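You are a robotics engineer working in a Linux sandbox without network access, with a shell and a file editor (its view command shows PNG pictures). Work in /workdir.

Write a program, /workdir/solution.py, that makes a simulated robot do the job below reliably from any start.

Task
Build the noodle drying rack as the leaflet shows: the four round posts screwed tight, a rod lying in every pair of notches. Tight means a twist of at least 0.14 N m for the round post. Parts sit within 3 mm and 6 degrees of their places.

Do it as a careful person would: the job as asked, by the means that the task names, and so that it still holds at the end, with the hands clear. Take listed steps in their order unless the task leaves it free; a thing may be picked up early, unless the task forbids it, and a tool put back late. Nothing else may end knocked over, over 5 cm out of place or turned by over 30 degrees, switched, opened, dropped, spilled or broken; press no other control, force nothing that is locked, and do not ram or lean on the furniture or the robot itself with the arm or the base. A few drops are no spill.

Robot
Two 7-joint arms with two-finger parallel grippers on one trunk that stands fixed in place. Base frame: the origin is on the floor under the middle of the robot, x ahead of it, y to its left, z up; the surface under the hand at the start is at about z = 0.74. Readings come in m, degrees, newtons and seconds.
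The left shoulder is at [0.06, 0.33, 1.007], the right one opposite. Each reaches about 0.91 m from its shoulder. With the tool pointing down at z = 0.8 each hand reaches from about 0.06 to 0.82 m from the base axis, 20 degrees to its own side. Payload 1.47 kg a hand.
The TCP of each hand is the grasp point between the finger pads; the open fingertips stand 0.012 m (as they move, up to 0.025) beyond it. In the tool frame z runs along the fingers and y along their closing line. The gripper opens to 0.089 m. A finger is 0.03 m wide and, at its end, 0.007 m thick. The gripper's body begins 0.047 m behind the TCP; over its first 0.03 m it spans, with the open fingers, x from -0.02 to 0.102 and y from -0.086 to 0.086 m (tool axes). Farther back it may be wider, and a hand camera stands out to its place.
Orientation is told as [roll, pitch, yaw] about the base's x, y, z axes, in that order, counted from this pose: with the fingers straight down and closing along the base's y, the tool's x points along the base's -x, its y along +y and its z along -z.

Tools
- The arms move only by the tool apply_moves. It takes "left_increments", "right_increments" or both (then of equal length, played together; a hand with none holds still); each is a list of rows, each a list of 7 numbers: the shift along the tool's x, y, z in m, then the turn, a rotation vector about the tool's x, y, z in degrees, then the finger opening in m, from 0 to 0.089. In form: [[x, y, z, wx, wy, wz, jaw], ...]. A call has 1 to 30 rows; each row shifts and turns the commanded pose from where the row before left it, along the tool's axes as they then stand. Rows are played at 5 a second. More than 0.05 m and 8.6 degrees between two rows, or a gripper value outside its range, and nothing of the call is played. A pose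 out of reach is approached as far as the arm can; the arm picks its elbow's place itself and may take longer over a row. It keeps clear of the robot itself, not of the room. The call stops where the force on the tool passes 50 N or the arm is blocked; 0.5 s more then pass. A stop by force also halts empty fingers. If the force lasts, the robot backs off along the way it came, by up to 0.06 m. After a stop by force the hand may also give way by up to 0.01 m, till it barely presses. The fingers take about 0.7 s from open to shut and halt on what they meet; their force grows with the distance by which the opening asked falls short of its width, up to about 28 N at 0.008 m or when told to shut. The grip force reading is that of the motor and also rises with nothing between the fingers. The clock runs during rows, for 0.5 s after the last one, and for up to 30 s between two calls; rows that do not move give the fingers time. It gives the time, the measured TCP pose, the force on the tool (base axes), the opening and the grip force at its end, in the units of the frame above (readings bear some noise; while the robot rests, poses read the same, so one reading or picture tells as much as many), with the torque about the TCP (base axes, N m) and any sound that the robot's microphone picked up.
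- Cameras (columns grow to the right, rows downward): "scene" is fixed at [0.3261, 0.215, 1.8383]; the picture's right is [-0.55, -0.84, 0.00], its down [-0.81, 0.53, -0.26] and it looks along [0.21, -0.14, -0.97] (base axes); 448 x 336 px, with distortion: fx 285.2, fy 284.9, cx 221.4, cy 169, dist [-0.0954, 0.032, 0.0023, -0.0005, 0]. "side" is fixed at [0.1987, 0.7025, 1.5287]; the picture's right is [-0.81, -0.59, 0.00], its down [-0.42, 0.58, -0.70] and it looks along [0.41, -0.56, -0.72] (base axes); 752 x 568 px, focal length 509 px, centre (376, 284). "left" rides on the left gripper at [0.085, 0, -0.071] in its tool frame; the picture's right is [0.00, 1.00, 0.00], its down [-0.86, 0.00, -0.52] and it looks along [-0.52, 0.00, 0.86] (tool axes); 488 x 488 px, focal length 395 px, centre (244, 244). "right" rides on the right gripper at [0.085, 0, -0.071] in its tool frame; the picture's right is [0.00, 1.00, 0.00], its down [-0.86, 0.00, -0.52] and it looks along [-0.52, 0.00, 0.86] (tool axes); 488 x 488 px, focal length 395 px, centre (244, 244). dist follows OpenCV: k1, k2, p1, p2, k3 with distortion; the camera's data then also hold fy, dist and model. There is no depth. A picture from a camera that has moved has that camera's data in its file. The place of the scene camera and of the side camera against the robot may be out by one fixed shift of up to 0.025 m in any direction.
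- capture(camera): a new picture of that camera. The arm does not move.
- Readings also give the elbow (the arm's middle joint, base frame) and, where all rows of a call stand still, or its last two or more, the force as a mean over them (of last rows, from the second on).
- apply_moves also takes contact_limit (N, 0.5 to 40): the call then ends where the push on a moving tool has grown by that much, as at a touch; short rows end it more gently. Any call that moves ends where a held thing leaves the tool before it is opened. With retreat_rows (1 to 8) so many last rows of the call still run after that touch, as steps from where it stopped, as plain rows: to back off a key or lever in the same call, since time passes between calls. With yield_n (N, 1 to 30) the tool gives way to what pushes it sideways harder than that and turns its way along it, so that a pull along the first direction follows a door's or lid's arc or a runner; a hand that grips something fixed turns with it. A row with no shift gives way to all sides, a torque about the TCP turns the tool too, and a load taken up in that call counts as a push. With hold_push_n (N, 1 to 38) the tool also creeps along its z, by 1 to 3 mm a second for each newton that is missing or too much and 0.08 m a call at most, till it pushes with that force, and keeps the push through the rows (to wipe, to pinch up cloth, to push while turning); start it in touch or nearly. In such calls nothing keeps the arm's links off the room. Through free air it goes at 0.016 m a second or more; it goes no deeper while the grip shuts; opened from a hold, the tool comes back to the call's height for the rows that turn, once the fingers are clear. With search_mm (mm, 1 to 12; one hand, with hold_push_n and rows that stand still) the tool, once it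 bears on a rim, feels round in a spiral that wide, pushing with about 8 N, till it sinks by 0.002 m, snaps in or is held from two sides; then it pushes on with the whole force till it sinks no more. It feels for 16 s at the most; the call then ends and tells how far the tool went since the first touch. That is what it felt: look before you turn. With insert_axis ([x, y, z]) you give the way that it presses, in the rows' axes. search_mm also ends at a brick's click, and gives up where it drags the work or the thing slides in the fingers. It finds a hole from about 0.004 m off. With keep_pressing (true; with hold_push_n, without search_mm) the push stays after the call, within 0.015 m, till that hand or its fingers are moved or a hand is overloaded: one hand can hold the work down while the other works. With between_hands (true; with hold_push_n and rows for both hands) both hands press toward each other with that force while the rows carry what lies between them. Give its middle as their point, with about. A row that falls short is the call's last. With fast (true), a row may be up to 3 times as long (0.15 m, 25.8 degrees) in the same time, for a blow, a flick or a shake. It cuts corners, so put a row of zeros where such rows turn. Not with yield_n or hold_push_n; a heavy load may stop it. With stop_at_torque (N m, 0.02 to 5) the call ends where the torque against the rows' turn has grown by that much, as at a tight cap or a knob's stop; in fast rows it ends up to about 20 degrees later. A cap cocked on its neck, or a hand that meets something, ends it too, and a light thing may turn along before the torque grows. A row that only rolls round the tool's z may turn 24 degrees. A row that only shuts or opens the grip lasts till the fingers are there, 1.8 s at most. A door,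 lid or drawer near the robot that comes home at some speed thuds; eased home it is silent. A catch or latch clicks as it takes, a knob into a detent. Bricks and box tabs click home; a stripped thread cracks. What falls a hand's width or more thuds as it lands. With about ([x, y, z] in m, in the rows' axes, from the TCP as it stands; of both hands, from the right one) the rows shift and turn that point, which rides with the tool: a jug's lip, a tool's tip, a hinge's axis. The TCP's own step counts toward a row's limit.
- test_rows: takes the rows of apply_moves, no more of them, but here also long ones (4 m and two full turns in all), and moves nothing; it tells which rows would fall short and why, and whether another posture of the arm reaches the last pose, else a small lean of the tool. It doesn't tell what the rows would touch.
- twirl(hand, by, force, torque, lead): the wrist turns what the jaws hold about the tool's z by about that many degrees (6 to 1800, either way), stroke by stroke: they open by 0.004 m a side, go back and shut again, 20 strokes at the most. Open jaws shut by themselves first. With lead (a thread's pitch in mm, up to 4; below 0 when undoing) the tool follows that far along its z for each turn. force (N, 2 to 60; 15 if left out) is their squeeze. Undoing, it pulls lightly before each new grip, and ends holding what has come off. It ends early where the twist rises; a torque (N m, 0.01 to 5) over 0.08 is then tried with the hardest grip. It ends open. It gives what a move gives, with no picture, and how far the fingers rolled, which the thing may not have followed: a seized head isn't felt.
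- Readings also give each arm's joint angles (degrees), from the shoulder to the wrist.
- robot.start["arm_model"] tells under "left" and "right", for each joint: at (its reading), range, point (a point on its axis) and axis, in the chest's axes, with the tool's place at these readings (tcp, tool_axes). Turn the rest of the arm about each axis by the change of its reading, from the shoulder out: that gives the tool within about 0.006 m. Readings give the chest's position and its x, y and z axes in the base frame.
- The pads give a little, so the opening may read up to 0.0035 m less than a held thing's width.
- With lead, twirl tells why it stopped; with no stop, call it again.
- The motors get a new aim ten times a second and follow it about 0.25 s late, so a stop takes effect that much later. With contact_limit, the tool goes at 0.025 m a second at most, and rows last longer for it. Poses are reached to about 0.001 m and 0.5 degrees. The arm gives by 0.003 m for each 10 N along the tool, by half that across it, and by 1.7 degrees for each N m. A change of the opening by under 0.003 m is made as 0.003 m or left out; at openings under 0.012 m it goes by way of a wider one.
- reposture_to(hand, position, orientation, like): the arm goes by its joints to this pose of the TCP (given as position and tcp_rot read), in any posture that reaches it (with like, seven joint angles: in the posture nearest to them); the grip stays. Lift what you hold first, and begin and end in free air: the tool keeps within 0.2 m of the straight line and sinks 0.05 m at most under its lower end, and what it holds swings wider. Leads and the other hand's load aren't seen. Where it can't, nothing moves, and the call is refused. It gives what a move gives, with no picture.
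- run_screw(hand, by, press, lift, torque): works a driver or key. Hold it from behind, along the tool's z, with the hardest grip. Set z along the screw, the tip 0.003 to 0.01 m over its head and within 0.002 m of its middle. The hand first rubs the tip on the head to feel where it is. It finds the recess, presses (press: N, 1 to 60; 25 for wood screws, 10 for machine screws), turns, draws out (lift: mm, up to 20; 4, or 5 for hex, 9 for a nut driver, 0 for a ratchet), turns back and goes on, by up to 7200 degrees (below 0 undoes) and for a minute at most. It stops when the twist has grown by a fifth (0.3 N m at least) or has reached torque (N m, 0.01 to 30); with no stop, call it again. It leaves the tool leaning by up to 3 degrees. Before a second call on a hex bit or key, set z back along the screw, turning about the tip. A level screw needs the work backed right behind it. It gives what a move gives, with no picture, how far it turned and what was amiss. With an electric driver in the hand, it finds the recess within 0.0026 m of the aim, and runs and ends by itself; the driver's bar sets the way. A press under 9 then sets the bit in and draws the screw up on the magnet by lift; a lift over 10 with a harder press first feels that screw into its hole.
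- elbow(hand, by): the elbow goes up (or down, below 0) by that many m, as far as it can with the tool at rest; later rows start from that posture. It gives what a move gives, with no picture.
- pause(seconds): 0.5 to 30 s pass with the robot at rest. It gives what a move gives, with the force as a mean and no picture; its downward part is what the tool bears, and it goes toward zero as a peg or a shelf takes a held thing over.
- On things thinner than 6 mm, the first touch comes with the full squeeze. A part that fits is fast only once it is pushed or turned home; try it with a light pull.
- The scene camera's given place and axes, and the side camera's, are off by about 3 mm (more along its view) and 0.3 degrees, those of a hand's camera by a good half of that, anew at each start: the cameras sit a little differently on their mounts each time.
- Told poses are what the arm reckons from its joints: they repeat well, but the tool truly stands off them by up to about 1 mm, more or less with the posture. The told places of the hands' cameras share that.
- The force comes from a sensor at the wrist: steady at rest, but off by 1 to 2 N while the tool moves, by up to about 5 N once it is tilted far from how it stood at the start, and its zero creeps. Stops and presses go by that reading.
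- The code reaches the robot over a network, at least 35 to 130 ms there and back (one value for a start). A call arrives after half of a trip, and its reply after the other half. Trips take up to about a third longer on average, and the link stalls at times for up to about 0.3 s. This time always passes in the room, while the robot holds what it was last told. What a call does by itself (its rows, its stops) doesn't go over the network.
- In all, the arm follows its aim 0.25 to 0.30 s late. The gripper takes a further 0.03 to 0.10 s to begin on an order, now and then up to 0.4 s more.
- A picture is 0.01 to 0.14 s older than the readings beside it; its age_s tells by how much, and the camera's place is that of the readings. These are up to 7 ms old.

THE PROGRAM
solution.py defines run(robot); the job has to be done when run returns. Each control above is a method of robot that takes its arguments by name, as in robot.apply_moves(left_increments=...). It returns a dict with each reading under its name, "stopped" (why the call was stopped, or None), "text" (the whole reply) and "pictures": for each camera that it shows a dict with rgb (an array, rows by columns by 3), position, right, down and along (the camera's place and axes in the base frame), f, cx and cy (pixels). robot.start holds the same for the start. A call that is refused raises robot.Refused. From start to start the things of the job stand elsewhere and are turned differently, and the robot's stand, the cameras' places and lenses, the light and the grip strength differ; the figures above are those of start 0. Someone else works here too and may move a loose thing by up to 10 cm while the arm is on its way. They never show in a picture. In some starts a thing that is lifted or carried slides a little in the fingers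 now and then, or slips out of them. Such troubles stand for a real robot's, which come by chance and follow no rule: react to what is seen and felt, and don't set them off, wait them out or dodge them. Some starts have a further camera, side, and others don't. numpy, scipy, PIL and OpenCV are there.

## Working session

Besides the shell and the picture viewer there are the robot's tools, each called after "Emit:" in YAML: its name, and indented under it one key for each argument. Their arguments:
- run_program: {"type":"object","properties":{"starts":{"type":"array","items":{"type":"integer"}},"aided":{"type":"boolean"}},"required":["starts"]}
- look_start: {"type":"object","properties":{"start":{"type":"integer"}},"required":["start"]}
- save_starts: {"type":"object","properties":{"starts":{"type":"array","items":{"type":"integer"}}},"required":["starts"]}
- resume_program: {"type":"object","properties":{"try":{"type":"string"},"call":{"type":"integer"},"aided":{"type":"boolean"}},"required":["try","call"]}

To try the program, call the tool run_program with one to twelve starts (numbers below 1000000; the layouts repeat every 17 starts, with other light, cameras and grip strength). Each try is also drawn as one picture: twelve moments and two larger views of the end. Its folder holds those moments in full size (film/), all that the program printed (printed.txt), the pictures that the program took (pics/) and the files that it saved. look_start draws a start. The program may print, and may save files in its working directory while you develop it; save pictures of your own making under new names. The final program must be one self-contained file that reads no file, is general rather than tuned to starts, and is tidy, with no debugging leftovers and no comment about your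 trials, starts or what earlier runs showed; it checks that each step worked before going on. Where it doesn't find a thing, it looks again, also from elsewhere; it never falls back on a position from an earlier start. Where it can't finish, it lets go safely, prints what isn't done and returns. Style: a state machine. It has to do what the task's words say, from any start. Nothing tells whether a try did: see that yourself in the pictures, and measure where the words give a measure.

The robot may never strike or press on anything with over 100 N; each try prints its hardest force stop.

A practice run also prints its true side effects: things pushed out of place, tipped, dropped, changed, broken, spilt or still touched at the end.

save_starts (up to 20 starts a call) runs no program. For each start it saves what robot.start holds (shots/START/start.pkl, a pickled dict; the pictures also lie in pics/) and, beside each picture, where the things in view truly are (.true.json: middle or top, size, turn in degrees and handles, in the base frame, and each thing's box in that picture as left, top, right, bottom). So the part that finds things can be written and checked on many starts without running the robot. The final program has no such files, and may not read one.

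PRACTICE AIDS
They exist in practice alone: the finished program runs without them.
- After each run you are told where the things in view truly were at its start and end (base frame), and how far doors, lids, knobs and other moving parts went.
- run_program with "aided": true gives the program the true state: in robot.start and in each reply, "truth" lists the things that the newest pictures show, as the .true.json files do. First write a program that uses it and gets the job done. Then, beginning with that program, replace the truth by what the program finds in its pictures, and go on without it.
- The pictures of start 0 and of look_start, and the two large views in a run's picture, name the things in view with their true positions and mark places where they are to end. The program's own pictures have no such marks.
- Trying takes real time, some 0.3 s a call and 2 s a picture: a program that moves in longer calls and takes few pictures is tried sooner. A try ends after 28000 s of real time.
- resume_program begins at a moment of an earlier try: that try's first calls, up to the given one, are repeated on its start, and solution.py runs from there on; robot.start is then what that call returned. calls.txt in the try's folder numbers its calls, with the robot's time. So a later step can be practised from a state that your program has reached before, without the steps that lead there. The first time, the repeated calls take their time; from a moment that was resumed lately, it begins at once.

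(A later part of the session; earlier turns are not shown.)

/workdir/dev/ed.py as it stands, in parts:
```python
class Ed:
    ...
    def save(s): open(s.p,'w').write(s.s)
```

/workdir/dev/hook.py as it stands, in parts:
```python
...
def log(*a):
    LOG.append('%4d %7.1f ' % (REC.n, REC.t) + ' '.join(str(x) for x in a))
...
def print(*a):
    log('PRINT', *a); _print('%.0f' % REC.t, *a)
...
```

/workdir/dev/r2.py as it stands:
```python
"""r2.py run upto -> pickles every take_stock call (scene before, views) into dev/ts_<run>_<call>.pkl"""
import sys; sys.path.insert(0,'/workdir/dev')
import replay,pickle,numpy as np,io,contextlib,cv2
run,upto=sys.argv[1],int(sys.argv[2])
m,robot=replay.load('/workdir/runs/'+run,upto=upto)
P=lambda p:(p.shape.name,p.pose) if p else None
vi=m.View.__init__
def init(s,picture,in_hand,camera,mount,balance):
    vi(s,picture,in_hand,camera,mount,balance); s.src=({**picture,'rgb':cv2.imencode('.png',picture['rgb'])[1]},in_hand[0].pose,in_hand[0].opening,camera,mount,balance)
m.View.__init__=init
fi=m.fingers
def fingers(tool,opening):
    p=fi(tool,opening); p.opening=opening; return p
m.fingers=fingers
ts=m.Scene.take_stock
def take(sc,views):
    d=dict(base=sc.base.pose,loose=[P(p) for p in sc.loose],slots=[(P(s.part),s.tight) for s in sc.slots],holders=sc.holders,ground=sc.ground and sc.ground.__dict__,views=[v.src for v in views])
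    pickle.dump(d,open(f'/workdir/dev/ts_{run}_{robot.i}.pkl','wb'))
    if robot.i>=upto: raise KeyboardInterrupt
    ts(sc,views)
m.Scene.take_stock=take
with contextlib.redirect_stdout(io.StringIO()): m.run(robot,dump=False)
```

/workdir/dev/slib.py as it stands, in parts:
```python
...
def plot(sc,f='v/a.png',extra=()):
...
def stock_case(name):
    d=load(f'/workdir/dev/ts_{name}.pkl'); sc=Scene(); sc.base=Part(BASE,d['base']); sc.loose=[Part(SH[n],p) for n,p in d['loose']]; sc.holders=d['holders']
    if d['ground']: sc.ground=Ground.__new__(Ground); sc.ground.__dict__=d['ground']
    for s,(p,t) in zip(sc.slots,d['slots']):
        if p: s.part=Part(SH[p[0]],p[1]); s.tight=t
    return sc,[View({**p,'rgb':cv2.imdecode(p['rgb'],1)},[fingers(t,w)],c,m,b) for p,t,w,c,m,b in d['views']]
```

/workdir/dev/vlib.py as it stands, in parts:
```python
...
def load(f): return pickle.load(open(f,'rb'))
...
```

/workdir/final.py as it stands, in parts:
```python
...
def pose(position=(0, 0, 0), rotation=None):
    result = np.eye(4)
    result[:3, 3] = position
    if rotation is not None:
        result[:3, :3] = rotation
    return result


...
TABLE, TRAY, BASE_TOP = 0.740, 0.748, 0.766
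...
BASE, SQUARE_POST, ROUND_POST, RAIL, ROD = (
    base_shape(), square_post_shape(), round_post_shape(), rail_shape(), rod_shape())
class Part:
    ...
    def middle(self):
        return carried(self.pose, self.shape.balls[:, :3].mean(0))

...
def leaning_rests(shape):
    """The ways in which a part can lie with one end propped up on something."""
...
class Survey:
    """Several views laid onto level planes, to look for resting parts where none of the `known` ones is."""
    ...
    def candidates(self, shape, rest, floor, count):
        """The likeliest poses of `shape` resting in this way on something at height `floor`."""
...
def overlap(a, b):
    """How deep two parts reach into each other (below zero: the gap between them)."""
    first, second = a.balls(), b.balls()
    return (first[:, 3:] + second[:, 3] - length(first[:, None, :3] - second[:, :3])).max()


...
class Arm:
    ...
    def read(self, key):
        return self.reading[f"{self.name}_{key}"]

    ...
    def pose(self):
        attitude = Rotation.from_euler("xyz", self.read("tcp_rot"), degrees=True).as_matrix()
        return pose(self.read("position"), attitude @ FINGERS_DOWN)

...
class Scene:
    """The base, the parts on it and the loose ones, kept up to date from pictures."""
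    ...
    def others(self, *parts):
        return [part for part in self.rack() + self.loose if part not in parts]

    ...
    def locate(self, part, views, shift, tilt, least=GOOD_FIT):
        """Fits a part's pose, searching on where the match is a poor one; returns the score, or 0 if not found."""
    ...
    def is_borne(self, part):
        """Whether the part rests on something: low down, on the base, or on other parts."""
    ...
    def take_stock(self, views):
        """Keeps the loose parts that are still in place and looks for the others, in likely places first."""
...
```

View /workdir/v/a.png

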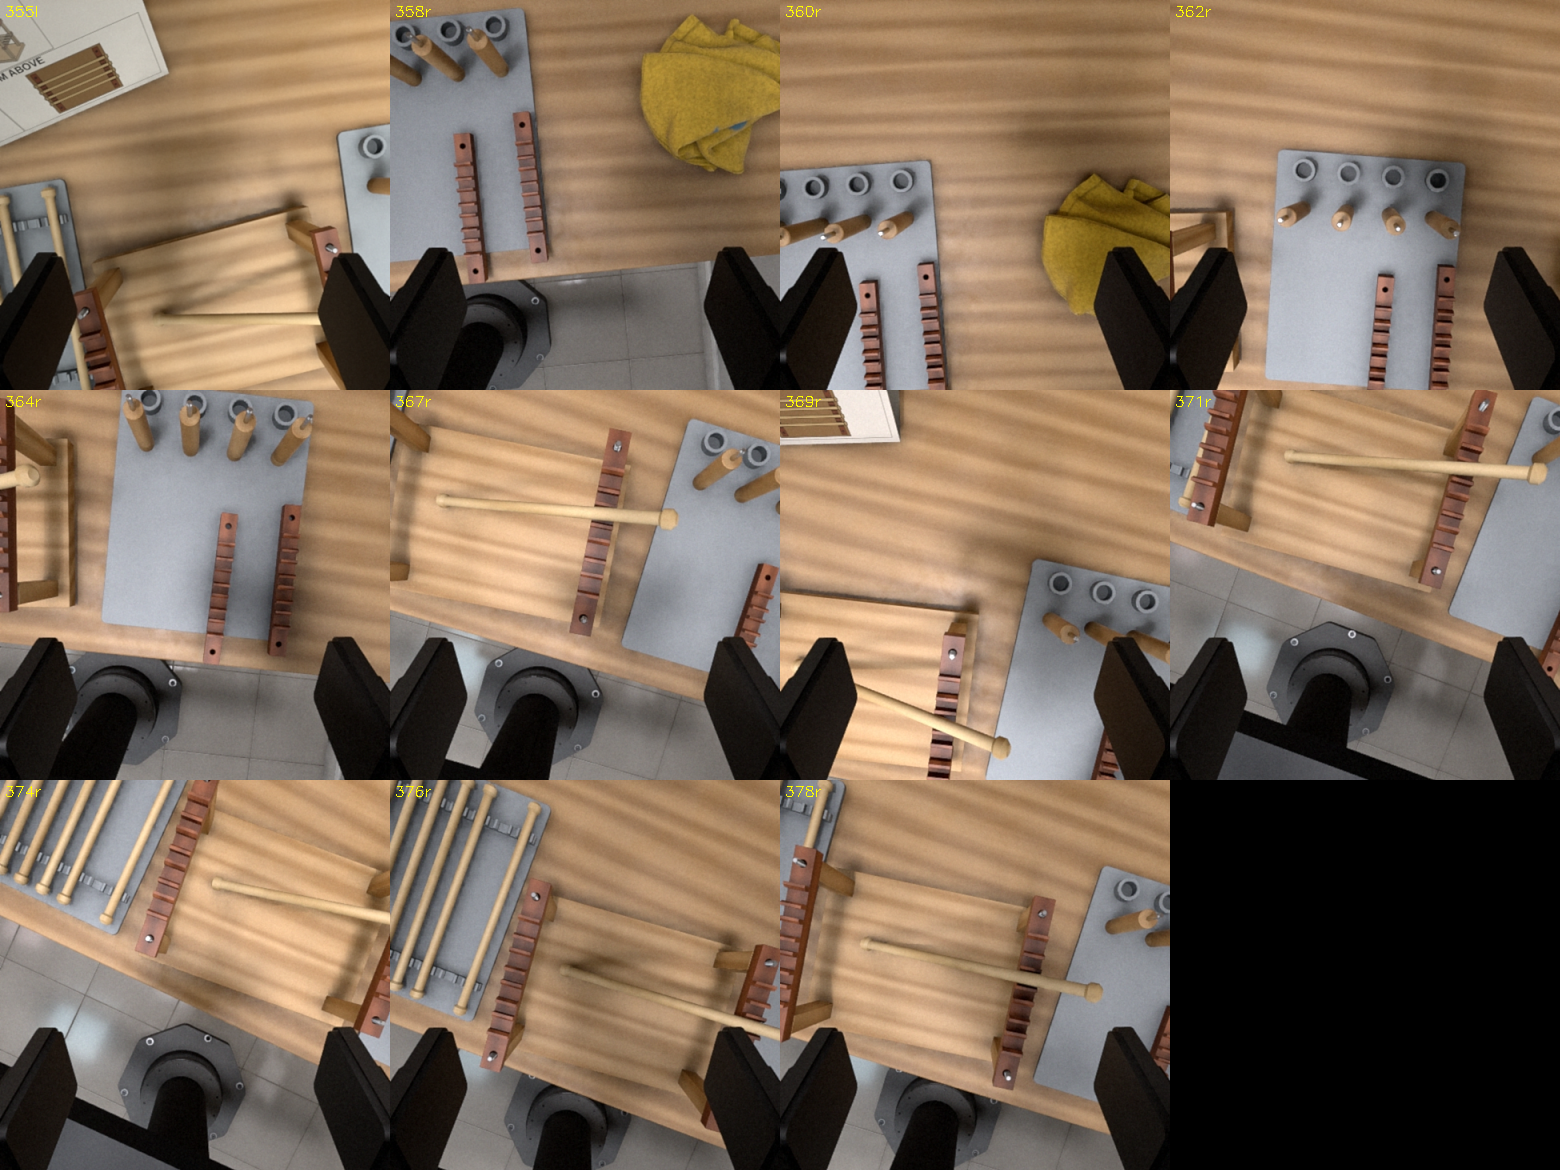

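```bash
cd /workdir; ls dev/ts_* ; cat dev/vlib.py; cat dev/replay.py; cat dev/hook.py
```

```text
dev/ts_022_start114_52.pkl
dev/ts_022_start115_52.pkl
dev/ts_022_start116_51.pkl
dev/ts_022_start117_52.pkl
dev/ts_022_start118_50.pkl
dev/ts_022_start125_52.pkl
dev/ts_022_start127_52.pkl
dev/ts_022_start129_51.pkl
dev/ts_022_start130_51.pkl
dev/ts_rv_022_start117_0147.pkl
dev/ts_rv_022_start117_0186.pkl
dev/ts_rv_022_start117_0298.pkl
dev/ts_rv_022_start117_0605.pkl
dev/ts_rv_022_start117_0646.pkl
dev/ts_rv_022_start117_0688.pkl
dev/ts_rv_022_start117_0714.pkl
dev/ts_rv_022_start117_0814.pkl
dev/ts_rv_022_start125_0089.pkl
dev/ts_rv_022_start125_0126.pkl
dev/ts_rv_022_start125_0222.pkl
dev/ts_rv_022_start125_0264.pkl
dev/ts_rv_022_start125_0360.pkl
dev/ts_rv_022_start125_0700.pkl
dev/ts_rv_022_start125_0739.pkl
dev/ts_rv_022_start125_0785.pkl
dev/ts_rv_022_start125_0809.pkl
dev/ts_rv_022_start125_0852.pkl
dev/ts_rv_022_start125_0896.pkl
dev/ts_rv_022_start125_0959.pkl
dev/ts_rv_022_start125_1063.pkl
dev/ts_rv_022_start127_0146.pkl
dev/ts_rv_022_start127_0188.pkl
dev/ts_rv_022_start127_0282.pkl
dev/ts_rv_022_start127_0487.pkl
dev/ts_rv_022_start127_0528.pkl
dev/ts_rv_022_start127_0566.pkl
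dev/ts_rv_022_start127_0717.pkl
dev/ts_rv_022_start127_0756.pkl
dev/ts_rv_022_start127_0856.pkl
dev/ts_rv_022_start130_0147.pkl
dev/ts_rv_022_start130_0187.pkl
dev/ts_rv_022_start130_0282.pkl
dev/ts_rv_022_start130_0305.pkl
dev/ts_rv_022_start130_0343.pkl
dev/ts_rv_022_start130_0736.pkl
dev/ts_rv_022_start130_0760.pkl
dev/ts_rv_022_start130_0800.pkl
dev/ts_rv_022_start130_0876.pkl
dev/ts_rv_022_start130_0917.pkl
dev/ts_rv_022_start130_0948.pkl
dev/ts_rv_022_start130_1000.pkl
dev/ts_rv_022_start130_1037.pkl
dev/ts_rv_022_start130_1075.pkl
dev/ts_rv_022_start130_1112.pkl
import pickle,sys,os,time,glob
for _f in ('a_head','b_parts','c_vision','c2_search','d_arm','e_scene','f_plan','g_states'):
    if os.path.exists(f'/workdir/src/{_f}.py'): exec(compile(open(f'/workdir/src/{_f}.py').read(),_f,'exec'))
np.set_printoptions(precision=4,suppress=True,linewidth=170)
def load(f): return pickle.load(open(f,'rb'))
def mkview(p,mount=np.eye(4),bal=np.ones(3)): return View(p,[fingers(p['tool'],p['width'])],p.get('arm','left'),mount,bal)
def lying(yaw,roll=0): return turn(Z,yaw)@LYING@turn(Z,roll)
def true_parts(T):
    P=[]
    for t in T:
        c=np.array(t['centre'])
        if 'base' in t['name']: P.append(Part(BASE,pose([c[0],c[1],BASE_TOP],turn(Z,t['yaw']))))
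        elif 'square' in t['name']:
            P.append(Part(SQUARE_POST,pose([c[0],c[1],TRAY+TENON],turn(Z,t['yaw'])))); P.append(Part(ROUND_POST,pose([c[0]-0.053,c[1],TRAY])))
        elif 'rail' in t['name']:
            R=lying(t['yaw']+90,0 if c[2]>0.755 else 90); P.append(Part(RAIL,pose(c-0.0125*R[:,0],R)))
        elif 'rod' in t['name']: P.append(Part(ROD,pose(c,lying(t['yaw']))))
    return P
def draw(view,parts,others=(),scale=2,im=None,col=(0,255,0)):
    if im is None: im=cv2.resize(view.colour[:,:,::-1],None,fx=scale,fy=scale,interpolation=cv2.INTER_CUBIC).clip(0,255).astype(np.uint8)
    for p in parts:
        pts,n=view.outline([p],[q for q in list(parts)+list(others) if q is not p])
        for u in (view.project(pts)+0.5)*scale-0.5: cv2.circle(im,(int(round(u[0])),int(round(u[1]))),int(scale>2.5)*2,col,-1)
    return im
def save(f,ims,cols):
    ims=list(ims)
    while len(ims)%cols: ims.append(ims[0]*0)
    if os.path.exists(f): os.remove(f)
    cv2.imwrite(f,np.vstack([np.hstack(ims[i:i+cols]) for i in range(0,len(ims),cols)]))
"""Replays a recorded try offline: replay.load(folder, code) -> module, robot"""
import pickle, cv2, numpy as np, types, sys, os
class Refused(Exception): pass
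def unpack(r):
    if isinstance(r, str): return r
    out = dict(r)
    out['pictures'] = {c: {**{k: v for k, v in p.items() if k != 'png'}, 'rgb': cv2.imdecode(p['png'], 1)} for c, p in r['pictures'].items()}
    return out
class Fake:
    Refused = Refused
    def __init__(s, folder, upto=None):
        first, s.calls = pickle.load(open(folder + '/calls.pkl', 'rb'))
        s.start = unpack(first); s.i = 0; s.upto = upto or len(s.calls)
    def __getattr__(s, name):
        def call(**kw):
            if s.i >= s.upto: raise KeyboardInterrupt
            n, k, r = s.calls[s.i]
            if n != name:
                print('DIVERGED at', s.i, n, name); raise KeyboardInterrupt
            s.i += 1
            if isinstance(r, str): raise Refused(r)
            return unpack(r)
        return call
def module(path):
    m = types.ModuleType('sol'); sys.modules['sol'] = m
    exec(compile(open(path).read(), path, 'exec'), m.__dict__)
    return m
def load(folder, code=None, upto=None):
    return module(code or folder + '/solution.py'), Fake(folder, upto)


# ==== DEV HOOK
import pickle, time, traceback, sys
np.set_printoptions(precision=4, suppress=True, linewidth=200)
LOG = []
class Recorder:
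    def __init__(s, robot):
        s.r = robot; s.start = robot.start; s.Refused = robot.Refused; s.calls = []; s.t = 0.0; s.truth = robot.start.get('truth')
        s.first = s.pack(robot.start); s.n = 0
    def pack(s, reply):
        out = {k: v for k, v in reply.items() if k not in ('pictures',)}
        out['pictures'] = {c: {**{k: v for k, v in p.items() if k != 'rgb'}, 'png': cv2.imencode('.png', p['rgb'])[1]} for c, p in (reply.get('pictures') or {}).items()}
        return out
    def __getattr__(s, name):
        def call(**kw):
            s.n += 1
            try:
                reply = getattr(s.r, name)(**kw)
            except s.r.Refused as e:
                s.calls.append((name, kw, str(e))); log('REFUSED', name, e); raise
            s.calls.append((name, kw, s.pack(reply))); s.t = reply.get('time_s', s.t)
            if reply.get('truth'): s.truth = reply['truth']
            if name == 'apply_moves':
                h = 'left' if 'left_increments' in kw else 'right'
                extra = [l for l in reply['text'].split('\n') if not l.startswith(('left', 'right', 'chest', 'time_s', 'stopped', 'truth')) and l.strip()]
                opts = {k: v for k, v in kw.items() if 'increments' not in k}
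                log('   ', h[0], len(kw[h + '_increments']), 'p', reply[h + '_position'], reply[h + '_tcp_rot'], 'F', reply[h + '_ft_force'], 'T', reply[h + '_ft_torque'], 'w', reply[h + '_width'], 'j', np.round(reply[h + '_joint angles'])[[0, 2, 6]].astype(int), opts or '', (reply['stopped'] or '')[:90], str(extra)[:300] if extra else '')
            elif name == 'test_rows' and any('short' in k for k in reply): log('    test_rows', reply['text'][:200])
            elif name == 'reposture_to': log('    reposture', kw['hand'], reply[kw['hand'] + '_position'], reply[kw['hand'] + '_tcp_rot'], reply[kw['hand'] + '_joint angles'], reply['stopped'] or '')
            elif name == 'capture': log('    capture', kw['camera'])
            return reply
        return call
REC = None
def log(*a):
    LOG.append('%4d %7.1f ' % (REC.n, REC.t) + ' '.join(str(x) for x in a))
_print = print
def print(*a):
    log('PRINT', *a); _print('%.0f' % REC.t, *a)
_fit = fit
VERBOSE = [True]
def fit(parts, views, others, frame, spread, *a, **k):
    f = _fit(parts, views, others, frame, spread, *a, **k)
    if VERBOSE[0]:
        c = frame[:3, 3]
        log('      fit', parts[0].shape.name, len(parts), 'views', len(views), 'score %.2f' % f.score, f.seen, 'at', c, 'd', np.round((carried(f.motion, c) - c) * 1000, 1), np.round(rotation_vector(f.motion[:3, :3]), 1))
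    return f
_find_loose = Scene.find_loose
def find_loose(self, views, shape, floors, rests, tries):
    VERBOSE[0] = False; t = time.process_time()
    r = _find_loose(self, views, shape, floors, rests, tries)
    log('      searched', shape.name, floors, '%.0fs' % (time.process_time() - t), sorted([round(s, 2) for s, _ in r], reverse=True)[:12])
    VERBOSE[0] = True
    return r
_admit = Scene.admit
def admit(self, matches, least):
    n = len(self.loose); _admit(self, matches, least)
    for p in self.loose[n:]:
        log('      found', p.shape.name, p.middle, 'axis', p.pose[:3, 2], 'x', p.pose[:3, 0], '%.2f' % [s for s, q in matches if q is p][0])
Scene.admit = admit
Scene.find_loose = find_loose
def _wrap(name):
    f = getattr(Builder, name)
    def g(self, *a):
        log(name.upper(), self.arm.name, self.slot or '')
        if name == 'approach':
            p = self.plan; log('    plan', p.arm.name, p.part.middle, 'cost %.1f' % p.cost, 'lean', lean_of(p.part.pose @ inverse(p.grip)), lean_of(p.goal @ inverse(p.grip)), 'grip', p.grip[:3, 3], self.purpose.name)
        if STOP(self, name): raise KeyboardInterrupt
        try:
            r = f(self, *a)
        except (Halted, REC.Refused):
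            raise
        except Exception:
            _print(traceback.format_exc()[-1200:]); log(traceback.format_exc()); raise
        if name == 'final_twist': log('    twist %.3f' % r); TW.append(round(float(r), 2))
        return r
    setattr(Builder, name, g)
TW = []
def STOP(self, name): return False
for _n in [s.name.lower() for s in State if s is not State.DONE] + ['final_twist', 'set_aside']: _wrap(_n)
BUILDER = None
def run(robot, dump=True):
    global REC, BUILDER
    REC = Recorder(robot); t = time.time(); c = time.process_time()
    BUILDER = b = Builder(REC)
    try:
        b.run()
    except KeyboardInterrupt:
        pass
    except Exception:
        _print(traceback.format_exc()[-1500:]); log(traceback.format_exc())
    finally:
        _print('sim %.0fs real %.0fs cpu %.0fs calls %d surveys %d halts %d shifts %d twists %s' % (REC.t, time.time() - t, time.process_time() - c, REC.n, b.surveys, b.halts, b.shifts, TW))
        if dump:
            open('log.txt', 'w').write('\n'.join(LOG) + '\n')
            pickle.dump((REC.first, REC.calls), open('calls.pkl', 'wb'))
```

```bash
cd /workdir; nproc; free -g | head -2; for r in 023_start0 023_start4 023_start7 023_start10; do grep -n "searched" runs/$r/log.txt | awk '{print $1,$2}' | sed 's/^[0-9]*://' | awk '{print $1}' | uniq | tr '\n' ' '; echo; grep -h "searched" runs/$r/log.txt | awk '{print $1}' | uniq | tr '\n' ' '; echo; done; grep -h "searched\|found" runs/023_start7/log.txt | sed -n 20,70p | cut -c1-170
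```

```text
2
               total        used        free      shared  buff/cache   available
Mem:               3           0           3           0           0           3
51 158 209 318 402 523 673 725 844 963 1064 1441 1482 
51 158 209 318 402 523 673 725 844 963 1064 1441 1482 
51 137 262 347 424 480 829 937 982 
51 137 262 347 424 480 829 937 982 
52 180 323 378 415 453 
52 180 323 378 415 453 
52 153 201 255 292 329 
52 153 201 255 292 329 
  52   104.4       searched square post [0.747] 6s [np.float64(0.74), np.float64(0.7), np.float64(0.68), np.float64(0.58), np.float64(0.5)]
  52   104.4       found square post [ 0.7431 -0.1397  0.8213] axis [ 0.0014 -0.0058  1.    ] x [ 1.     -0.0037 -0.0015] 0.74
  52   104.4       found square post [ 0.743  -0.3198  0.8219] axis [-0.0079 -0.0021  1.    ] x [ 0.9999 -0.0095  0.0079] 0.70
  52   104.4       found square post [ 0.7434 -0.1998  0.821 ] axis [-0.006  0.     1.   ] x [0.0716 0.9974 0.0004] 0.68
  52   104.4       found square post [ 0.7431 -0.2596  0.8213] axis [-0.0132 -0.0028  0.9999] x [ 0.9998 -0.0117  0.0131] 0.58
 180   342.9       searched square post [0.747] 6s []
 180   342.9       searched square post [0.744, 0.766] 12s [np.float64(0.78), np.float64(0.71), np.float64(0.67), np.float64(0.52), np.float64(0.5), np.float64(0.48), np.
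 180   342.9       found square post [ 0.6402 -0.2455  0.7695] axis [-0.9681 -0.1974  0.1544] x [0.1487 0.0435 0.9879] 0.78
 323   622.1       searched rod [0.747] 3s []
 323   622.1       searched rod [0.744, 0.766, np.float64(0.883)] 8s []
 323   622.1       searched rod [0.745, 0.766] 41s [np.float64(0.53), np.float64(0.52)]
 323   622.1       found rod [0.5772 0.1195 0.8383] axis [ 0.433  -0.7973 -0.4205] x [ 0.2007 -0.3696  0.9073] 0.53
 378   732.1       searched rod [0.747] 3s []
 378   732.1       searched rod [0.744, 0.766, np.float64(0.883)] 10s []
 378   732.1       searched rod [0.745, 0.766] 44s []
 378   732.1 PRINT not found: {'rod': 1}
 415   814.6       searched rod [0.747] 4s []
 415   814.6       searched rod [0.744, 0.766, np.float64(0.883)] 11s []
 415   814.6       searched rod [0.745, 0.766] 48s []
 415   814.6 PRINT not found: {'rod': 1}
 453   898.7       searched rod [0.747] 4s []
 453   898.7       searched rod [0.744, 0.766, np.float64(0.883)] 13s []
 453   898.7       searched rod [0.745, 0.766] 49s []
 453   898.7 PRINT not found: {'rod': 1}
```

```bash
cd /workdir; (python3 dev/r2.py 023_start7 453 & python3 dev/r2.py 023_start10 329; wait); (python3 dev/r2.py 023_start0 1482 & python3 dev/r2.py 023_start4 982; wait); ls dev/ts_023*; dev/lg 023_start7 320 345 220
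```

```text
dev/ts_023_start0_158.pkl
dev/ts_023_start0_209.pkl
dev/ts_023_start0_318.pkl
dev/ts_023_start0_51.pkl
dev/ts_023_start10_52.pkl
dev/ts_023_start4_51.pkl
dev/ts_023_start7_52.pkl
 320 620.5 r 4 p [0.5505 0.1471 1.1032] [0.0 27.8 -158.4] F [-0.9 -0.1 0.4] T [0.01 -0.1 0.0] w 0.0884 j [ 57 -12 28] 
 322 622.1 r 4 p [0.5483 0.022 1.1035] [0.0 28.1 -162.8] F [-1.2 0.8 0.4] T [-0.09 -0.11 -0.05] w 0.0884 j [ 53 -15 27] 
 323 622.1 fit base 7 views 4 score 0.68 4108 at [0.5554 0.0983 0.753 ] d [0.2 0.1 0.1] [0. 0. 0.1]
 323 622.1 fit rail 1 views 4 score 0.69 1427 at [0.5436 0.2221 0.8731] d [ 0.2 0.2 -0.1] [ 0.1 0. -0.1]
 323 622.1 fit rail 1 views 4 score 0.75 1124 at [ 0.568 -0.0249 0.8727] d [ 0.2 -0. -0. ] [-0.2 0. -0.1]
 323 622.1 fit rail 1 views 10 score 0.75 1992 at [ 0.5051 -0.2598 0.7594] d [ 0.2 -0.2 0.4] [-0.2 -0.2 -0.1]
 323 622.1 fit rail 1 views 10 score 0.76 2052 at [ 0.5252 -0.345 0.7595] d [0.2 0.2 0.3] [-0.3 -0. 0. ]
 323 622.1 fit rod 1 views 6 score 0.79 788 at [0.6051 0.3946 0.7618] d [0. 0. 0.1] [-0. -0. -0.]
 323 622.1 fit rod 1 views 6 score 0.79 788 at [0.6051 0.3946 0.7618] d [ 0. -0. 0.] [0. 0. 0.]
 323 622.1 fit rod 1 views 6 score 0.85 414 at [0.6052 0.4909 0.7619] d [ 0. 0. -0.2] [ 0. -0. 0.]
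 323 622.1 fit rod 1 views 6 score 0.85 414 at [0.6052 0.4909 0.7618] d [ 0. 0. -0.] [0. 0. 0.]
 323 622.1 fit rod 1 views 6 score 0.79 711 at [0.6053 0.4267 0.7618] d [-0.1 -0. -0. ] [0. 0. 0.]
 323 622.1 fit rod 1 views 6 score 0.79 711 at [0.6052 0.4266 0.7618] d [-0. 0. -0.] [0. 0. 0.]
 323 622.1 fit rod 1 views 6 score 0.81 857 at [0.6052 0.3625 0.7618] d [0. 0. 0.2] [0. 0. 0.]
 323 622.1 fit rod 1 views 6 score 0.81 857 at [0.6052 0.3625 0.762 ] d [ 0. -0. 0.] [0. 0. 0.]
 323 622.1 fit rod 1 views 6 score 0.80 612 at [0.6052 0.4588 0.7619] d [ 0. -0. -0.1] [-0. -0.1 0. ]
 323 622.1 fit rod 1 views 6 score 0.80 612 at [0.6052 0.4588 0.7618] d [-0. 0. -0.] [0. 0. 0.]
 323 622.1 fit rod 1 views 6 score 0.80 407 at [0.6051 0.523 0.7614] d [-0.1 0.1 0. ] [-0. -0.2 -0. ]
 323 622.1 fit rod 1 views 6 score 0.80 407 at [0.6051 0.5231 0.7614] d [-0. 0. -0.] [0. 0. 0.]
 323 622.1 fit rod 1 views 6 score 0.81 841 at [0.6052 0.2983 0.7618] d [-0.1 0. 0.4] [ 0. -0. 0.]
 323 622.1 fit rod 1 views 6 score 0.81 841 at [0.6052 0.2983 0.7622] d [ 0. -0. 0.] [0. 0. 0.]
 323 622.1 fit round post 1 views 10 score 0.83 364 at [ 0.6904 -0.1393 0.8119] d [-0.2 -0. 0.2] [0.1 0. 0. ]
 323 622.1 fit round post 1 views 10 score 0.84 346 at [ 0.6904 -0.1996 0.8118] d [-0.1 0. 0.3] [-0.2 -0.1 -0. ]
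 323 622.1 fit round post 1 views 10 score 0.83 313 at [ 0.6902 -0.2594 0.8116] d [0.1 0.1 0.5] [-0.5 0. -0. ]
 323 622.1 fit round post 1 views 10 score 0.83 306 at [ 0.6903 -0.3197 0.8116] d [-0.1 -0. 0.4] [ 0. -0.1 -0. ]
 323 622.1 fit rod 1 views 10 score 0.25 854 at [0.6067 0.1035 0.883 ] d [-0.2 0.5 -0.9] [-0.7 -0.1 0.1]
 323 622.1 fit rod 1 views 10 score 0.25 856 at [0.6065 0.104 0.8821] d [-0. 0.1 -0.1] [0. 0. 0.]
 323 622.1 fit rod 1 views 10 score 0.26 863 at [0.6065 0.104 0.8821] d [ 0.2 0.8 -0.9] [-0.5 -0.1 -0.2]
 323 622.1 fit rod 1 views 10 score 0.26 850 at [0.6067 0.1048 0.8812] d [ 0.2 0.2 -0.4] [-0.2 -0. -0.1]
 323 622.1 fit rod 1 views 10 score 0.23 932 at [0.5729 0.1002 0.883 ] d [-0.3 1.7 0.8] [-0. -0. 0.]
 323 622.1 fit rod 1 views 10 score 0.23 933 at [0.5726 0.1019 0.8838] d [0.1 0.8 0.1] [0. 0. 0.]
 323 622.1 fit rod 1 views 10 score 0.23 918 at [0.5726 0.1019 0.8838] d [-0.1 1. -1.7] [ 0.8 0.1 -0.1]
 323 622.1 fit rod 1 views 10 score 0.23 937 at [0.5726 0.1019 0.8838] d [ 0.2 0.9 -0.7] [0.6 0.1 0.2]
 323 622.1 fit rod 1 views 10 score 0.20 905 at [0.5391 0.0968 0.883 ] d [1.2 0.2 0.8] [ 0.8 0.1 -0.8]
 323 622.1 fit rod 1 views 10 score 0.22 902 at [0.5402 0.0971 0.8838] d [-0.4 4.9 0.1] [0. 0. 0.]
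 323 622.1 fit rod 1 views 10 score 0.23 909 at [0.5398 0.102 0.8839] d [-0.3 -0.2 1.1] [0.8 0.1 0.1]
 323 622.1 fit rod 1 views 10 score 0.23 913 at [0.5395 0.1018 0.885 ] d [ 0.3 0.1 -0.7] [0.4 0. 0.2]
 323 622.1 fit rod 1 views 10 score 0.20 921 at [0.5052 0.0935 0.883 ] d [-0.2 1.7 -0.6] [-0.1 -0. 0. ]
 323 622.1 fit rod 1 views 10 score 0.23 894 at [0.505 0.0952 0.8824] d [-0.7 7.7 -0.1] [0. 0. 0.]
 323 622.1 fit rod 1 views 10 score 0.23 889 at [0.5043 0.1028 0.8823] d [ 0.1 -0.1 -1.4] [-0.5 -0.1 -0.1]
 323 622.1 fit rod 1 views 10 score 0.22 888 at [0.5043 0.1028 0.8823] d [ 0.1 -0.1 -0.8] [-0.3 -0. -0.1]
 323 622.1 searched rod [0.747] 3s []
 323 622.1 searched rod [0.744 0.766 np.float64(0.883)] 8s []
 323 622.1 searched rod [0.745 0.766] 41s [np.float64(0.53) np.float64(0.52)]
 323 622.1 found rod [0.5772 0.1195 0.8383] axis [ 0.433 -0.7973 -0.4205] x [ 0.2007 -0.3696 0.9073] 0.53
 323 622.1 SHIFT_BASE right step 4 rod at [0.0 -0.051 0.117]
 323 622.1 CHOOSE right step 4 rod at [0.0 -0.051 0.117]
 324 656.0 r 16 p [0.3599 -0.4709 1.112] [-5.3 14.1 159.2] F [-0.4 0.1 0.1] T [-0.02 -0.04 0.0] w 0.0884 j [ 26 -33 22] 
 325 657.9 reposture right [0.3607 -0.4706 1.1114] [-5.0 14.2 159.4] [-18.4 -39.7 -7.6 131.3 1.2 74.4 -5.1] 
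 326 657.9 APPROACH left step 4 rod at [0.0 0.017 0.117]
 326 657.9 plan left [0.5772 0.1195 0.8383] cost 2.2 lean [-7.1588 13.1815] [ 0.9633 -9.8221] grip [-0. 0. 0.014] CARRY
 327 660.9 l 11 p [0.4851 0.108 1.1046] [-0.2 27.9 166.9] F [-0.1 0.9 -0.2] T [-0.1 -0.04 -0.07] w 0.0888 j [-11 35 6] 
 328 662.6 reposture left [0.4847 0.1078 1.1044] [-0.3 27.8 166.8] [24.1 -20.0 5.7 124.4 -8.0 49.1 20.7] 
 329 662.6 fit base 7 views 1 score 0.73 1294 at [0.5556 0.0985 0.753 ] d [-0.2 -0.4 0.4] [ 0. 0. -0.1]
 330 664.0 l 2 p [0.5167 0.1275 1.0667] [-0.1 27.9 168.5] F [-0.6 0.6 0.2] T [-0.07 -0.06 -0.04] w 0.0888 j [22 4 20] 
 331 664.0 fit rod 1 views 1 score 0.53 200 at [0.577 0.119 0.8383] d [ 0.7 0.4 -0.1] [-0. -0. 0.1]
 332 667.3 l 12 p [0.5797 0.116 0.9215] [0.1 -14.6 118.6] F [0.3 0.3 0.2] T [-0.03 0.04 0.01] w 0.0204 j [ 22 5 -32] 
 333 667.3 fit rod 1 views 1 score 0.78 143 at [0.5777 0.1194 0.8382] d [ 0.2 -1.6 -0.5] [-0.1 -0.1 -0.2]
 333 667.3 GRASP left step 4 rod at [0.0 0.017 0.117]
 334 672.0 l 19 p [0.579 0.1158 0.8523] [0.1 -14.6 118.2] F [0.0 0.6 0.1] T [-0.07 0.0 0.0] w 0.0204 j [ 22 5 -30] cl4.0 
 335 672.0 fit rod 1 views 1 score 0.82 70 at [0.5772 0.119 0.8384] d [-0.5 1.2 -0.6] [0.1 0. 0. ]
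 336 673.2 l 1 p [0.5788 0.1158 0.8522] [0.1 -14.7 118.2] F [-0.3 0.5 0.0] T [-0.05 -0.01 0.01] w 0.0116 j [ 22 5 -30] 
 337 674.5 l 3 p [0.5793 0.1156 0.8877] [0.1 -14.6 118.1] F [-0.3 0.5 -0.5] T [-0.05 -0.03 -0.02] w 0.0116 j [ 22 5 -31] 
 337 674.5 CARRY left step 4 rod at [0.0 0.017 0.117]
 338 678.0 l 14 p [0.5825 0.0638 1.0423] [1.7 3.1 102.1] F [-0.4 0.3 -0.1] T [-0.03 -0.05 -0.01] w 0.0116 j [ 17 11 -50] 
 339 679.6 l 4 p [0.5841 0.0424 1.0254] [0.2 9.8 95.6] F [0.3 0.5 -0.2] T [-0.06 0.05 -0.02] w 0.0164 j [ 15 13 -58] ['heard: thud']
 339 679.6 PRINT DROP rod at [0.5841 0.0424 1.0254] edge 0.396
 340 680.7 l 1 p [0.584 0.0425 1.0251] [0.2 9.8 95.6] F [0.0 0.6 -0.1] T [-0.07 0.0 -0.01] w 0.0 j [ 15 13 -58] 
 340 680.7 PRINT stopped while trying to bring it over its place and look at both: dropped on purpose
 340 680.7 RECOVER left step 4 rod at [0.0 0.017 0.117]
 341 681.7 l 2 p [0.5839 0.0425 1.0251] [0.2 9.8 95.6] F [0.1 0.6 -0.1] T [-0.07 0.01 -0.01] w 0.0 j [ 15 13 -58] 
 341 681.7 PRINT a rod slipped out of the fingers
 342 682.9 l 1 p [0.584 0.0425 1.0251] [0.2 9.8 95.6] F [-0.1 0.6 -0.1] T [-0.07 -0.01 0.0] w 0.0148 j [ 15 13 -58] 
 343 684.9 l 6 p [0.5836 0.0428 1.0945] [0.3 9.8 95.6] F [0.1 0.9 -0.2] T [-0.12 0.02 -0.02] w 0.0148 j [ 16 14 -57] 
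 343 684.9 SURVEY left step 4 rod at [0.0 0.017 0.117]
 344 688.9 l 17 p [0.4909 0.4921 1.0877] [-0.1 27.7 -170.3] F [-0.3 0.9 0.2] T [-0.1 -0.02 -0.08] w 0.0884 j [-11 -10 -13] 
```

```bash
cd /workdir; python3 - <<'E'
s=open('dev/r2.py').read()
s=s.replace("ts=m.Scene.take_stock\n","""import re
lines=open(f'/workdir/runs/{run}/log.txt').read().split('\\n')
drops=[int(l.split()[0]) for l in lines if 'PRINT DROP' in l]
class R:
    def random(s):
        nxt=[d for d in drops if d>robot.i]
        if not nxt: return 1.0
        between=[l for l in lines if l[:4].strip().isdigit() and robot.i<int(l.split()[0])<nxt[0] and re.search(r' (SEAT|SURVEY|CHOOSE|RECOVER) ',l)]
        return 1.0 if between else 0.0
    def integers(s,lo,hi):
        d=[d for d in drops if d>robot.i][0]
        return sum(len(next(iter(k.values()))) for n,k,r in robot.calls[robot.i:d-1])
if hasattr(m,'RNG'): m.RNG=R()
ts=m.Scene.take_stock
""")
open('dev/r2.py','w').write(s)
E
(python3 dev/r2.py 023_start7 453 & python3 dev/r2.py 023_start10 329; wait); ls dev/ts_023*
```

```text
dev/ts_023_start0_158.pkl
dev/ts_023_start0_209.pkl
dev/ts_023_start0_318.pkl
dev/ts_023_start0_51.pkl
dev/ts_023_start10_153.pkl
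dev/ts_023_start10_201.pkl
dev/ts_023_start10_255.pkl
dev/ts_023_start10_292.pkl
dev/ts_023_start10_329.pkl
dev/ts_023_start10_52.pkl
dev/ts_023_start4_51.pkl
dev/ts_023_start7_180.pkl
dev/ts_023_start7_323.pkl
dev/ts_023_start7_378.pkl
dev/ts_023_start7_415.pkl
dev/ts_023_start7_453.pkl
dev/ts_023_start7_52.pkl
```

```bash
cd /workdir; (python3 dev/r2.py 023_start0 1482 & python3 dev/r2.py 023_start4 982; wait); ls dev/ts_023_start[04]*
```

```text
dev/ts_023_start0_1007.pkl
dev/ts_023_start0_1064.pkl
dev/ts_023_start0_1230.pkl
dev/ts_023_start0_1313.pkl
dev/ts_023_start0_1358.pkl
dev/ts_023_start0_1403.pkl
dev/ts_023_start0_1441.pkl
dev/ts_023_start0_1482.pkl
dev/ts_023_start0_158.pkl
dev/ts_023_start0_209.pkl
dev/ts_023_start0_318.pkl
dev/ts_023_start0_402.pkl
dev/ts_023_start0_51.pkl
dev/ts_023_start0_523.pkl
dev/ts_023_start0_673.pkl
dev/ts_023_start0_725.pkl
dev/ts_023_start0_844.pkl
dev/ts_023_start0_963.pkl
dev/ts_023_start4_137.pkl
dev/ts_023_start4_262.pkl
dev/ts_023_start4_347.pkl
dev/ts_023_start4_424.pkl
dev/ts_023_start4_480.pkl
dev/ts_023_start4_51.pkl
dev/ts_023_start4_829.pkl
dev/ts_023_start4_937.pkl
dev/ts_023_start4_982.pkl
```

```bash
cd /workdir; cat > dev/u1.py <<'E'
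exec(open('/workdir/dev/slib.py').read())
sc,views=stock_case('023_start7_378')
survey=Survey(views,sc.others(sc.base))
for floor in (BASE_TOP,):
  for rest in list(leaning_rests(ROD))[4:]:
    for g in survey.candidates(ROD,rest,floor,3):
        m0=g.middle.copy(); contact=max(overlap(g,o) for o in sc.others())
        s=sc.locate(g,views,0.003,1.5,0.1)
        print(floor,m0,g.pose[:3,2],'contact %.4f'%contact,'score %.2f'%s,g.middle,sc.is_borne(g))
E
python3 dev/u1.py
```

```text
0.766 [0.578  0.122  0.8202] [-0.1221  0.9087 -0.3991] contact 0.0113 score 0.33 [0.5682 0.1238 0.8166] False
0.766 [0.568  0.112  0.8202] [ 0.0908 -0.979  -0.1826] contact 0.0022 score 0.28 [0.5691 0.1158 0.8222] False
0.766 [0.588  0.052  0.8202] [-0.148   0.9444 -0.2936] contact -0.0053 score 0.31 [0.5844 0.0516 0.8166] True
0.766 [0.58   0.122  0.8292] [-0.0228  0.9309 -0.3646] contact 0.0089 score 0.25 [0.5788 0.1272 0.8254] True
0.766 [0.568  0.12   0.8292] [-0.1215  0.9231 -0.3649] contact 0.0092 score 0.00 [0.568  0.12   0.8292] True
0.766 [0.59   0.114  0.8292] [-0.0891 -0.927  -0.3642] contact 0.0103 score 0.22 [0.5895 0.1155 0.8216] True
0.766 [0.576  0.056  0.8382] [-0.0905  0.8672 -0.4896] contact 0.0132 score 0.58 [0.5779 0.0515 0.8482] True
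0.766 [0.574  0.112  0.8382] [ 0.0592  0.9076 -0.4156] contact -0.0069 score 0.24 [0.5747 0.1113 0.8357] True
0.766 [0.576  0.086  0.8382] [-0.0915  0.8686 -0.487 ] contact 0.0035 score 0.48 [0.5743 0.085  0.8297] False
```

```bash
cd /workdir; cat dev/ed.py; cat > dev/u2.py <<'E'
exec(open('/workdir/dev/slib.py').read())
sc,views=stock_case('023_start10_201'); sc.take_stock(views); plot(sc,'v/b.png')
for p in sc.loose: print(p.shape.name,p.middle,p.pose[:3,2])
save('v/a.png',[cv2.resize(v.colour[...,::-1],None,fx=1.5,fy=1.5).clip(0,255).astype(np.uint8) for v in views[-4:]],2)
pickle.dump(dict(base=sc.base.pose,loose=[(p.shape.name,p.pose) for p in sc.loose],slots=[((s.part.shape.name,s.part.pose) if s.part else None,s.tight) for s in sc.slots],holders=sc.holders,ground=sc.ground.__dict__),open('dev/sc_gutter.pkl','wb'))
E
python3 dev/u2.py
```

```text
class Ed:
    def __init__(s,name): s.p=f'/workdir/src/{name}.py'; s.s=open(s.p).read()
    def rep(s,a,b,n=1):
        assert s.s.count(a)==n,(a,s.s.count(a)); s.s=s.s.replace(a,b); return s
    def between(s,a,b,new):
        i=s.s.index(a); j=s.s.index(b,i); s.s=s.s[:i]+new+s.s[j:]; return s
    def save(s): open(s.p,'w').write(s.s)
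rail [ 0.5976 -0.2503  0.7609] [ 1.      0.0008 -0.0014]
rail [ 0.5836 -0.373   0.7602] [ 0.9962  0.0872 -0.0016]
rail [ 0.5976 -0.3104  0.7607] [ 1.      0.0009 -0.0018]
rail [ 0.5976 -0.1904  0.7609] [ 1.      0.0014 -0.0017]
rod [0.6556 0.4395 0.7623] [ 1.      0.0001 -0.0006]
rod [0.6555 0.4074 0.7624] [ 1.     -0.0001 -0.0002]
rod [0.6554 0.3434 0.7624] [ 1.      0.     -0.0003]
rod [0.6557 0.3754 0.7624] [ 1.     -0.0001 -0.0011]
rod [0.6556 0.3114 0.7624] [ 1.      0.0004 -0.0013]
rod [0.6549 0.4715 0.7622] [ 1.     -0.0012  0.0096]
rod [0.6557 0.2793 0.7626] [ 1.      0.0003 -0.0015]
rod [0.6556 0.2473 0.7624] [ 1.      0.0006 -0.0022]
round post [ 0.7396 -0.3696  0.8118] [-0.0026  0.0036  1.    ]
round post [ 0.7393 -0.31    0.8126] [0.     0.0034 1.    ]
round post [ 0.7394 -0.19    0.813 ] [-0.002   0.0059  1.    ]
round post [ 0.7394 -0.25    0.813 ] [-0.0023  0.0063  1.    ]
square post [ 0.7925 -0.3694  0.8216] [-0.0027 -0.0002  1.    ]
square post [ 0.555  -0.1323  0.7528] [0.9923 0.1233 0.0093]
```

View /workdir/v/b.png

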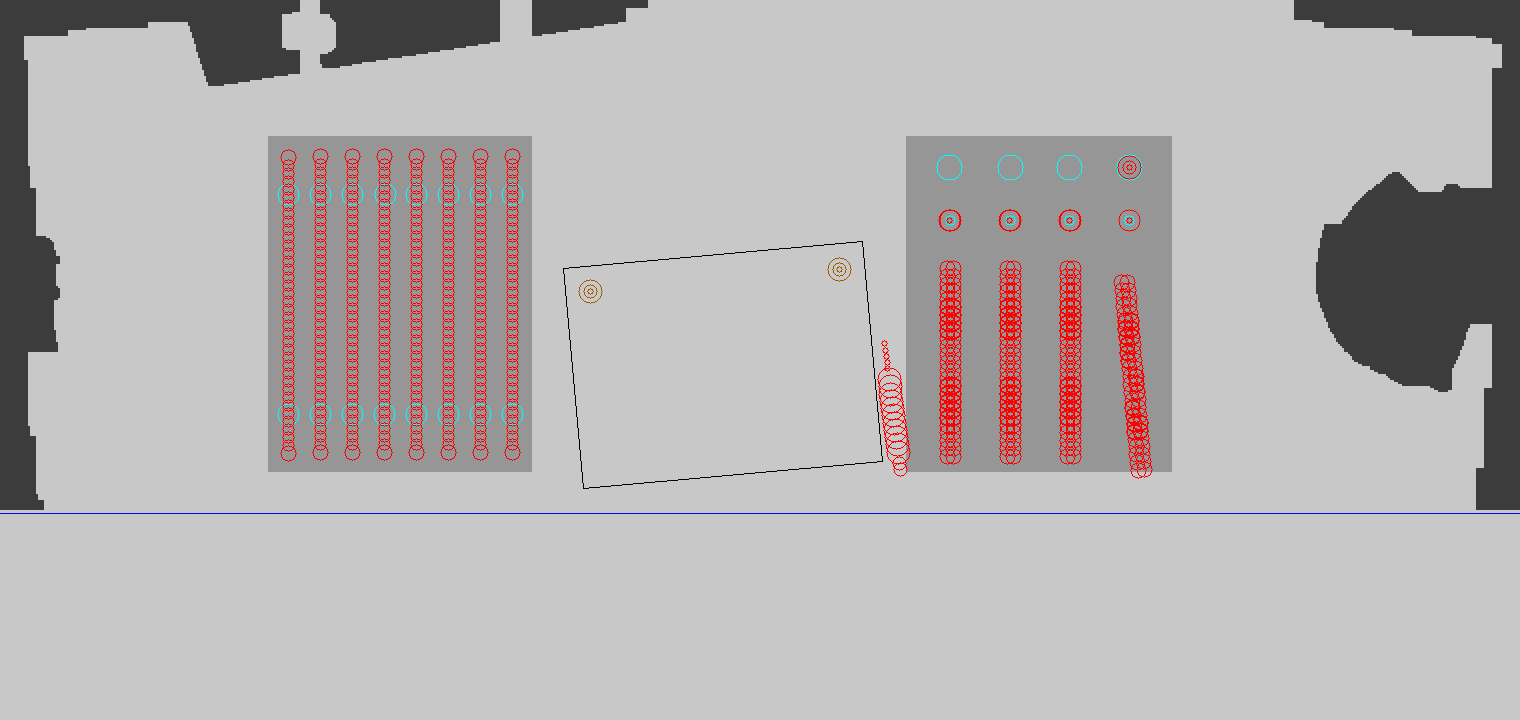

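View /workdir/v/a.png

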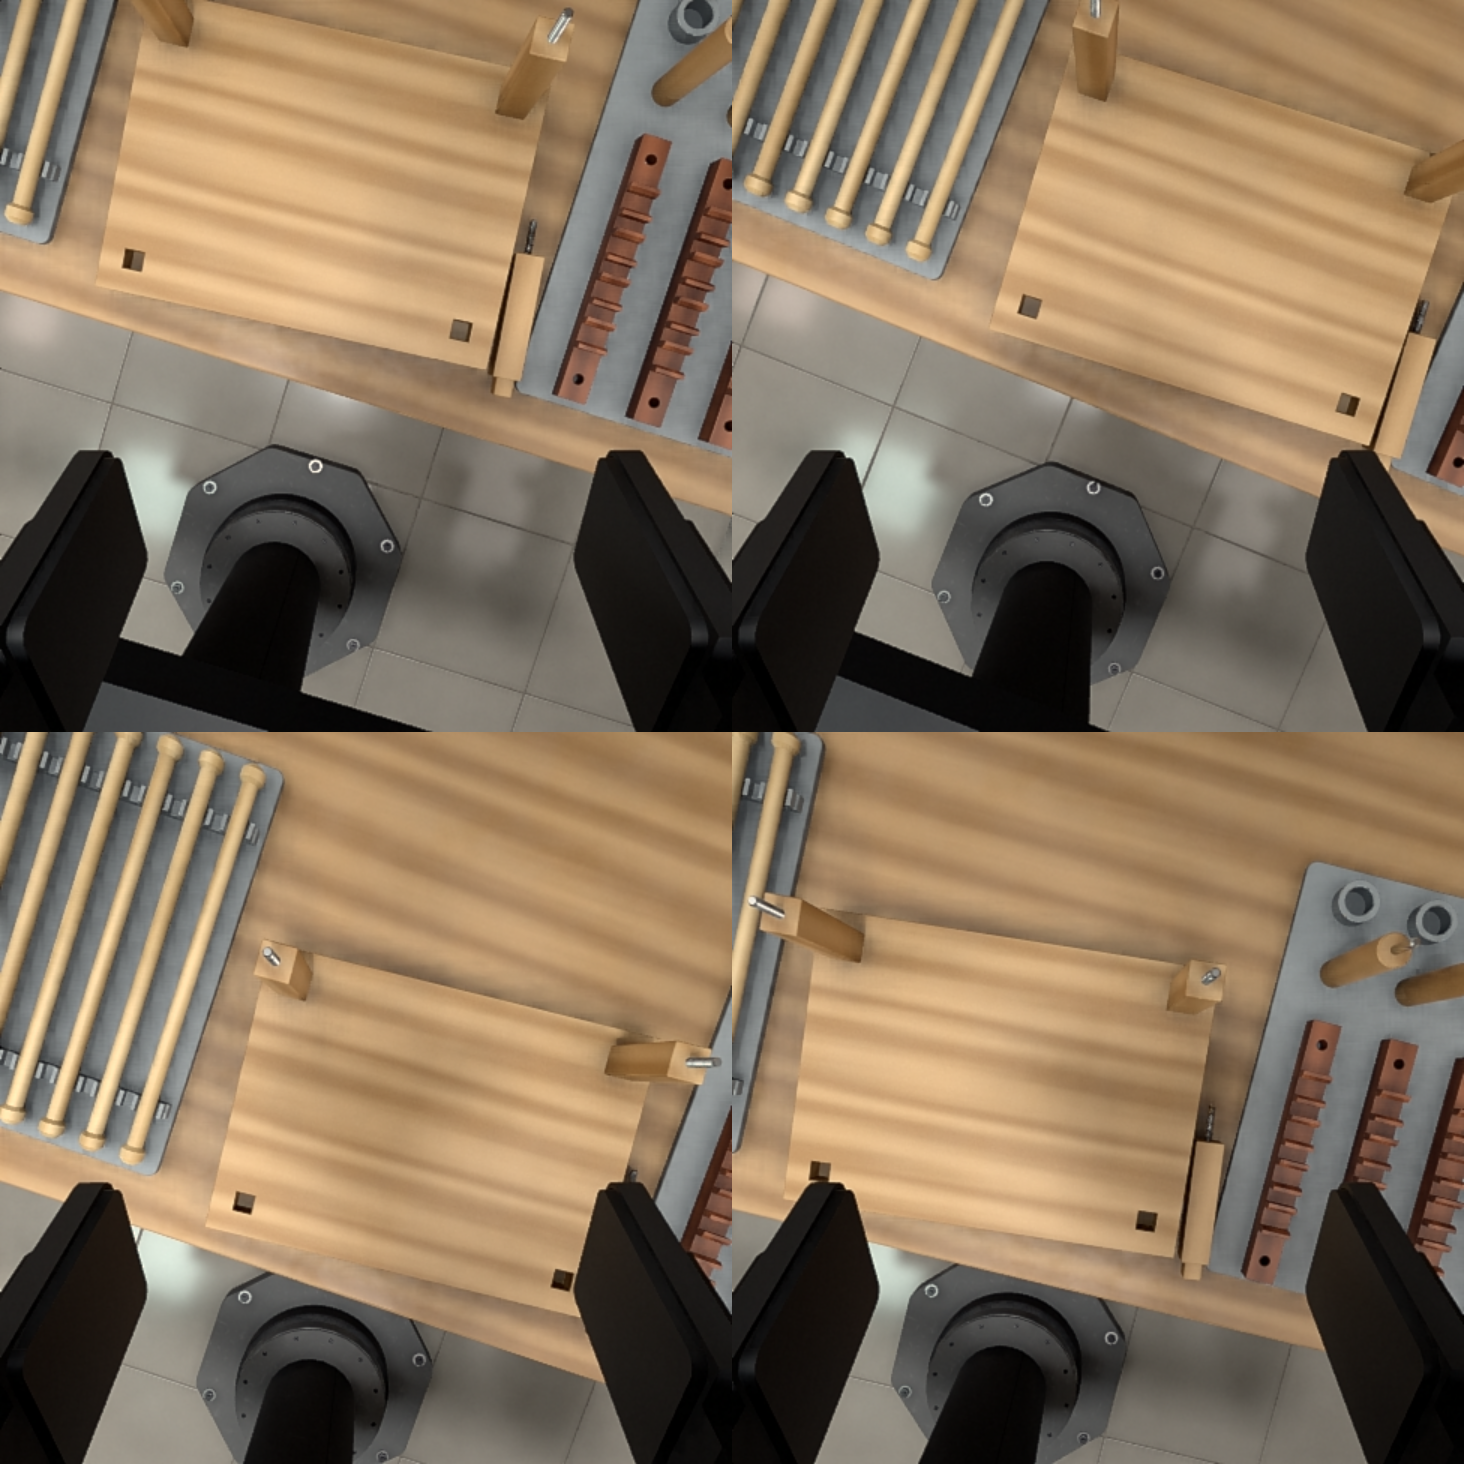

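```bash
cd /workdir; python3 - <<'E'
import json,glob,collections
seen=collections.defaultdict(list)
for f in sorted(glob.glob('shots/*/pics/*scene*.true.json')):
    s=int(f.split('/')[1])
    T=json.load(open(f)); T=T if isinstance(T,list) else T.get('things',T)
    for t in T:
        n=t['name']
        if not any(k in n for k in('post','rail','rod','base')): seen[n].append((s%17,t.get('centre') or t.get('top'),t.get('size')))
for n,v in seen.items():
    print(n,len(v)); 
    for x in sorted({(a,tuple(round(q,2) for q in b),tuple(round(q,3) for q in c or ())) for a,b,c in v})[:17]: print('   ',x)
E
```

```text
(no output)
```

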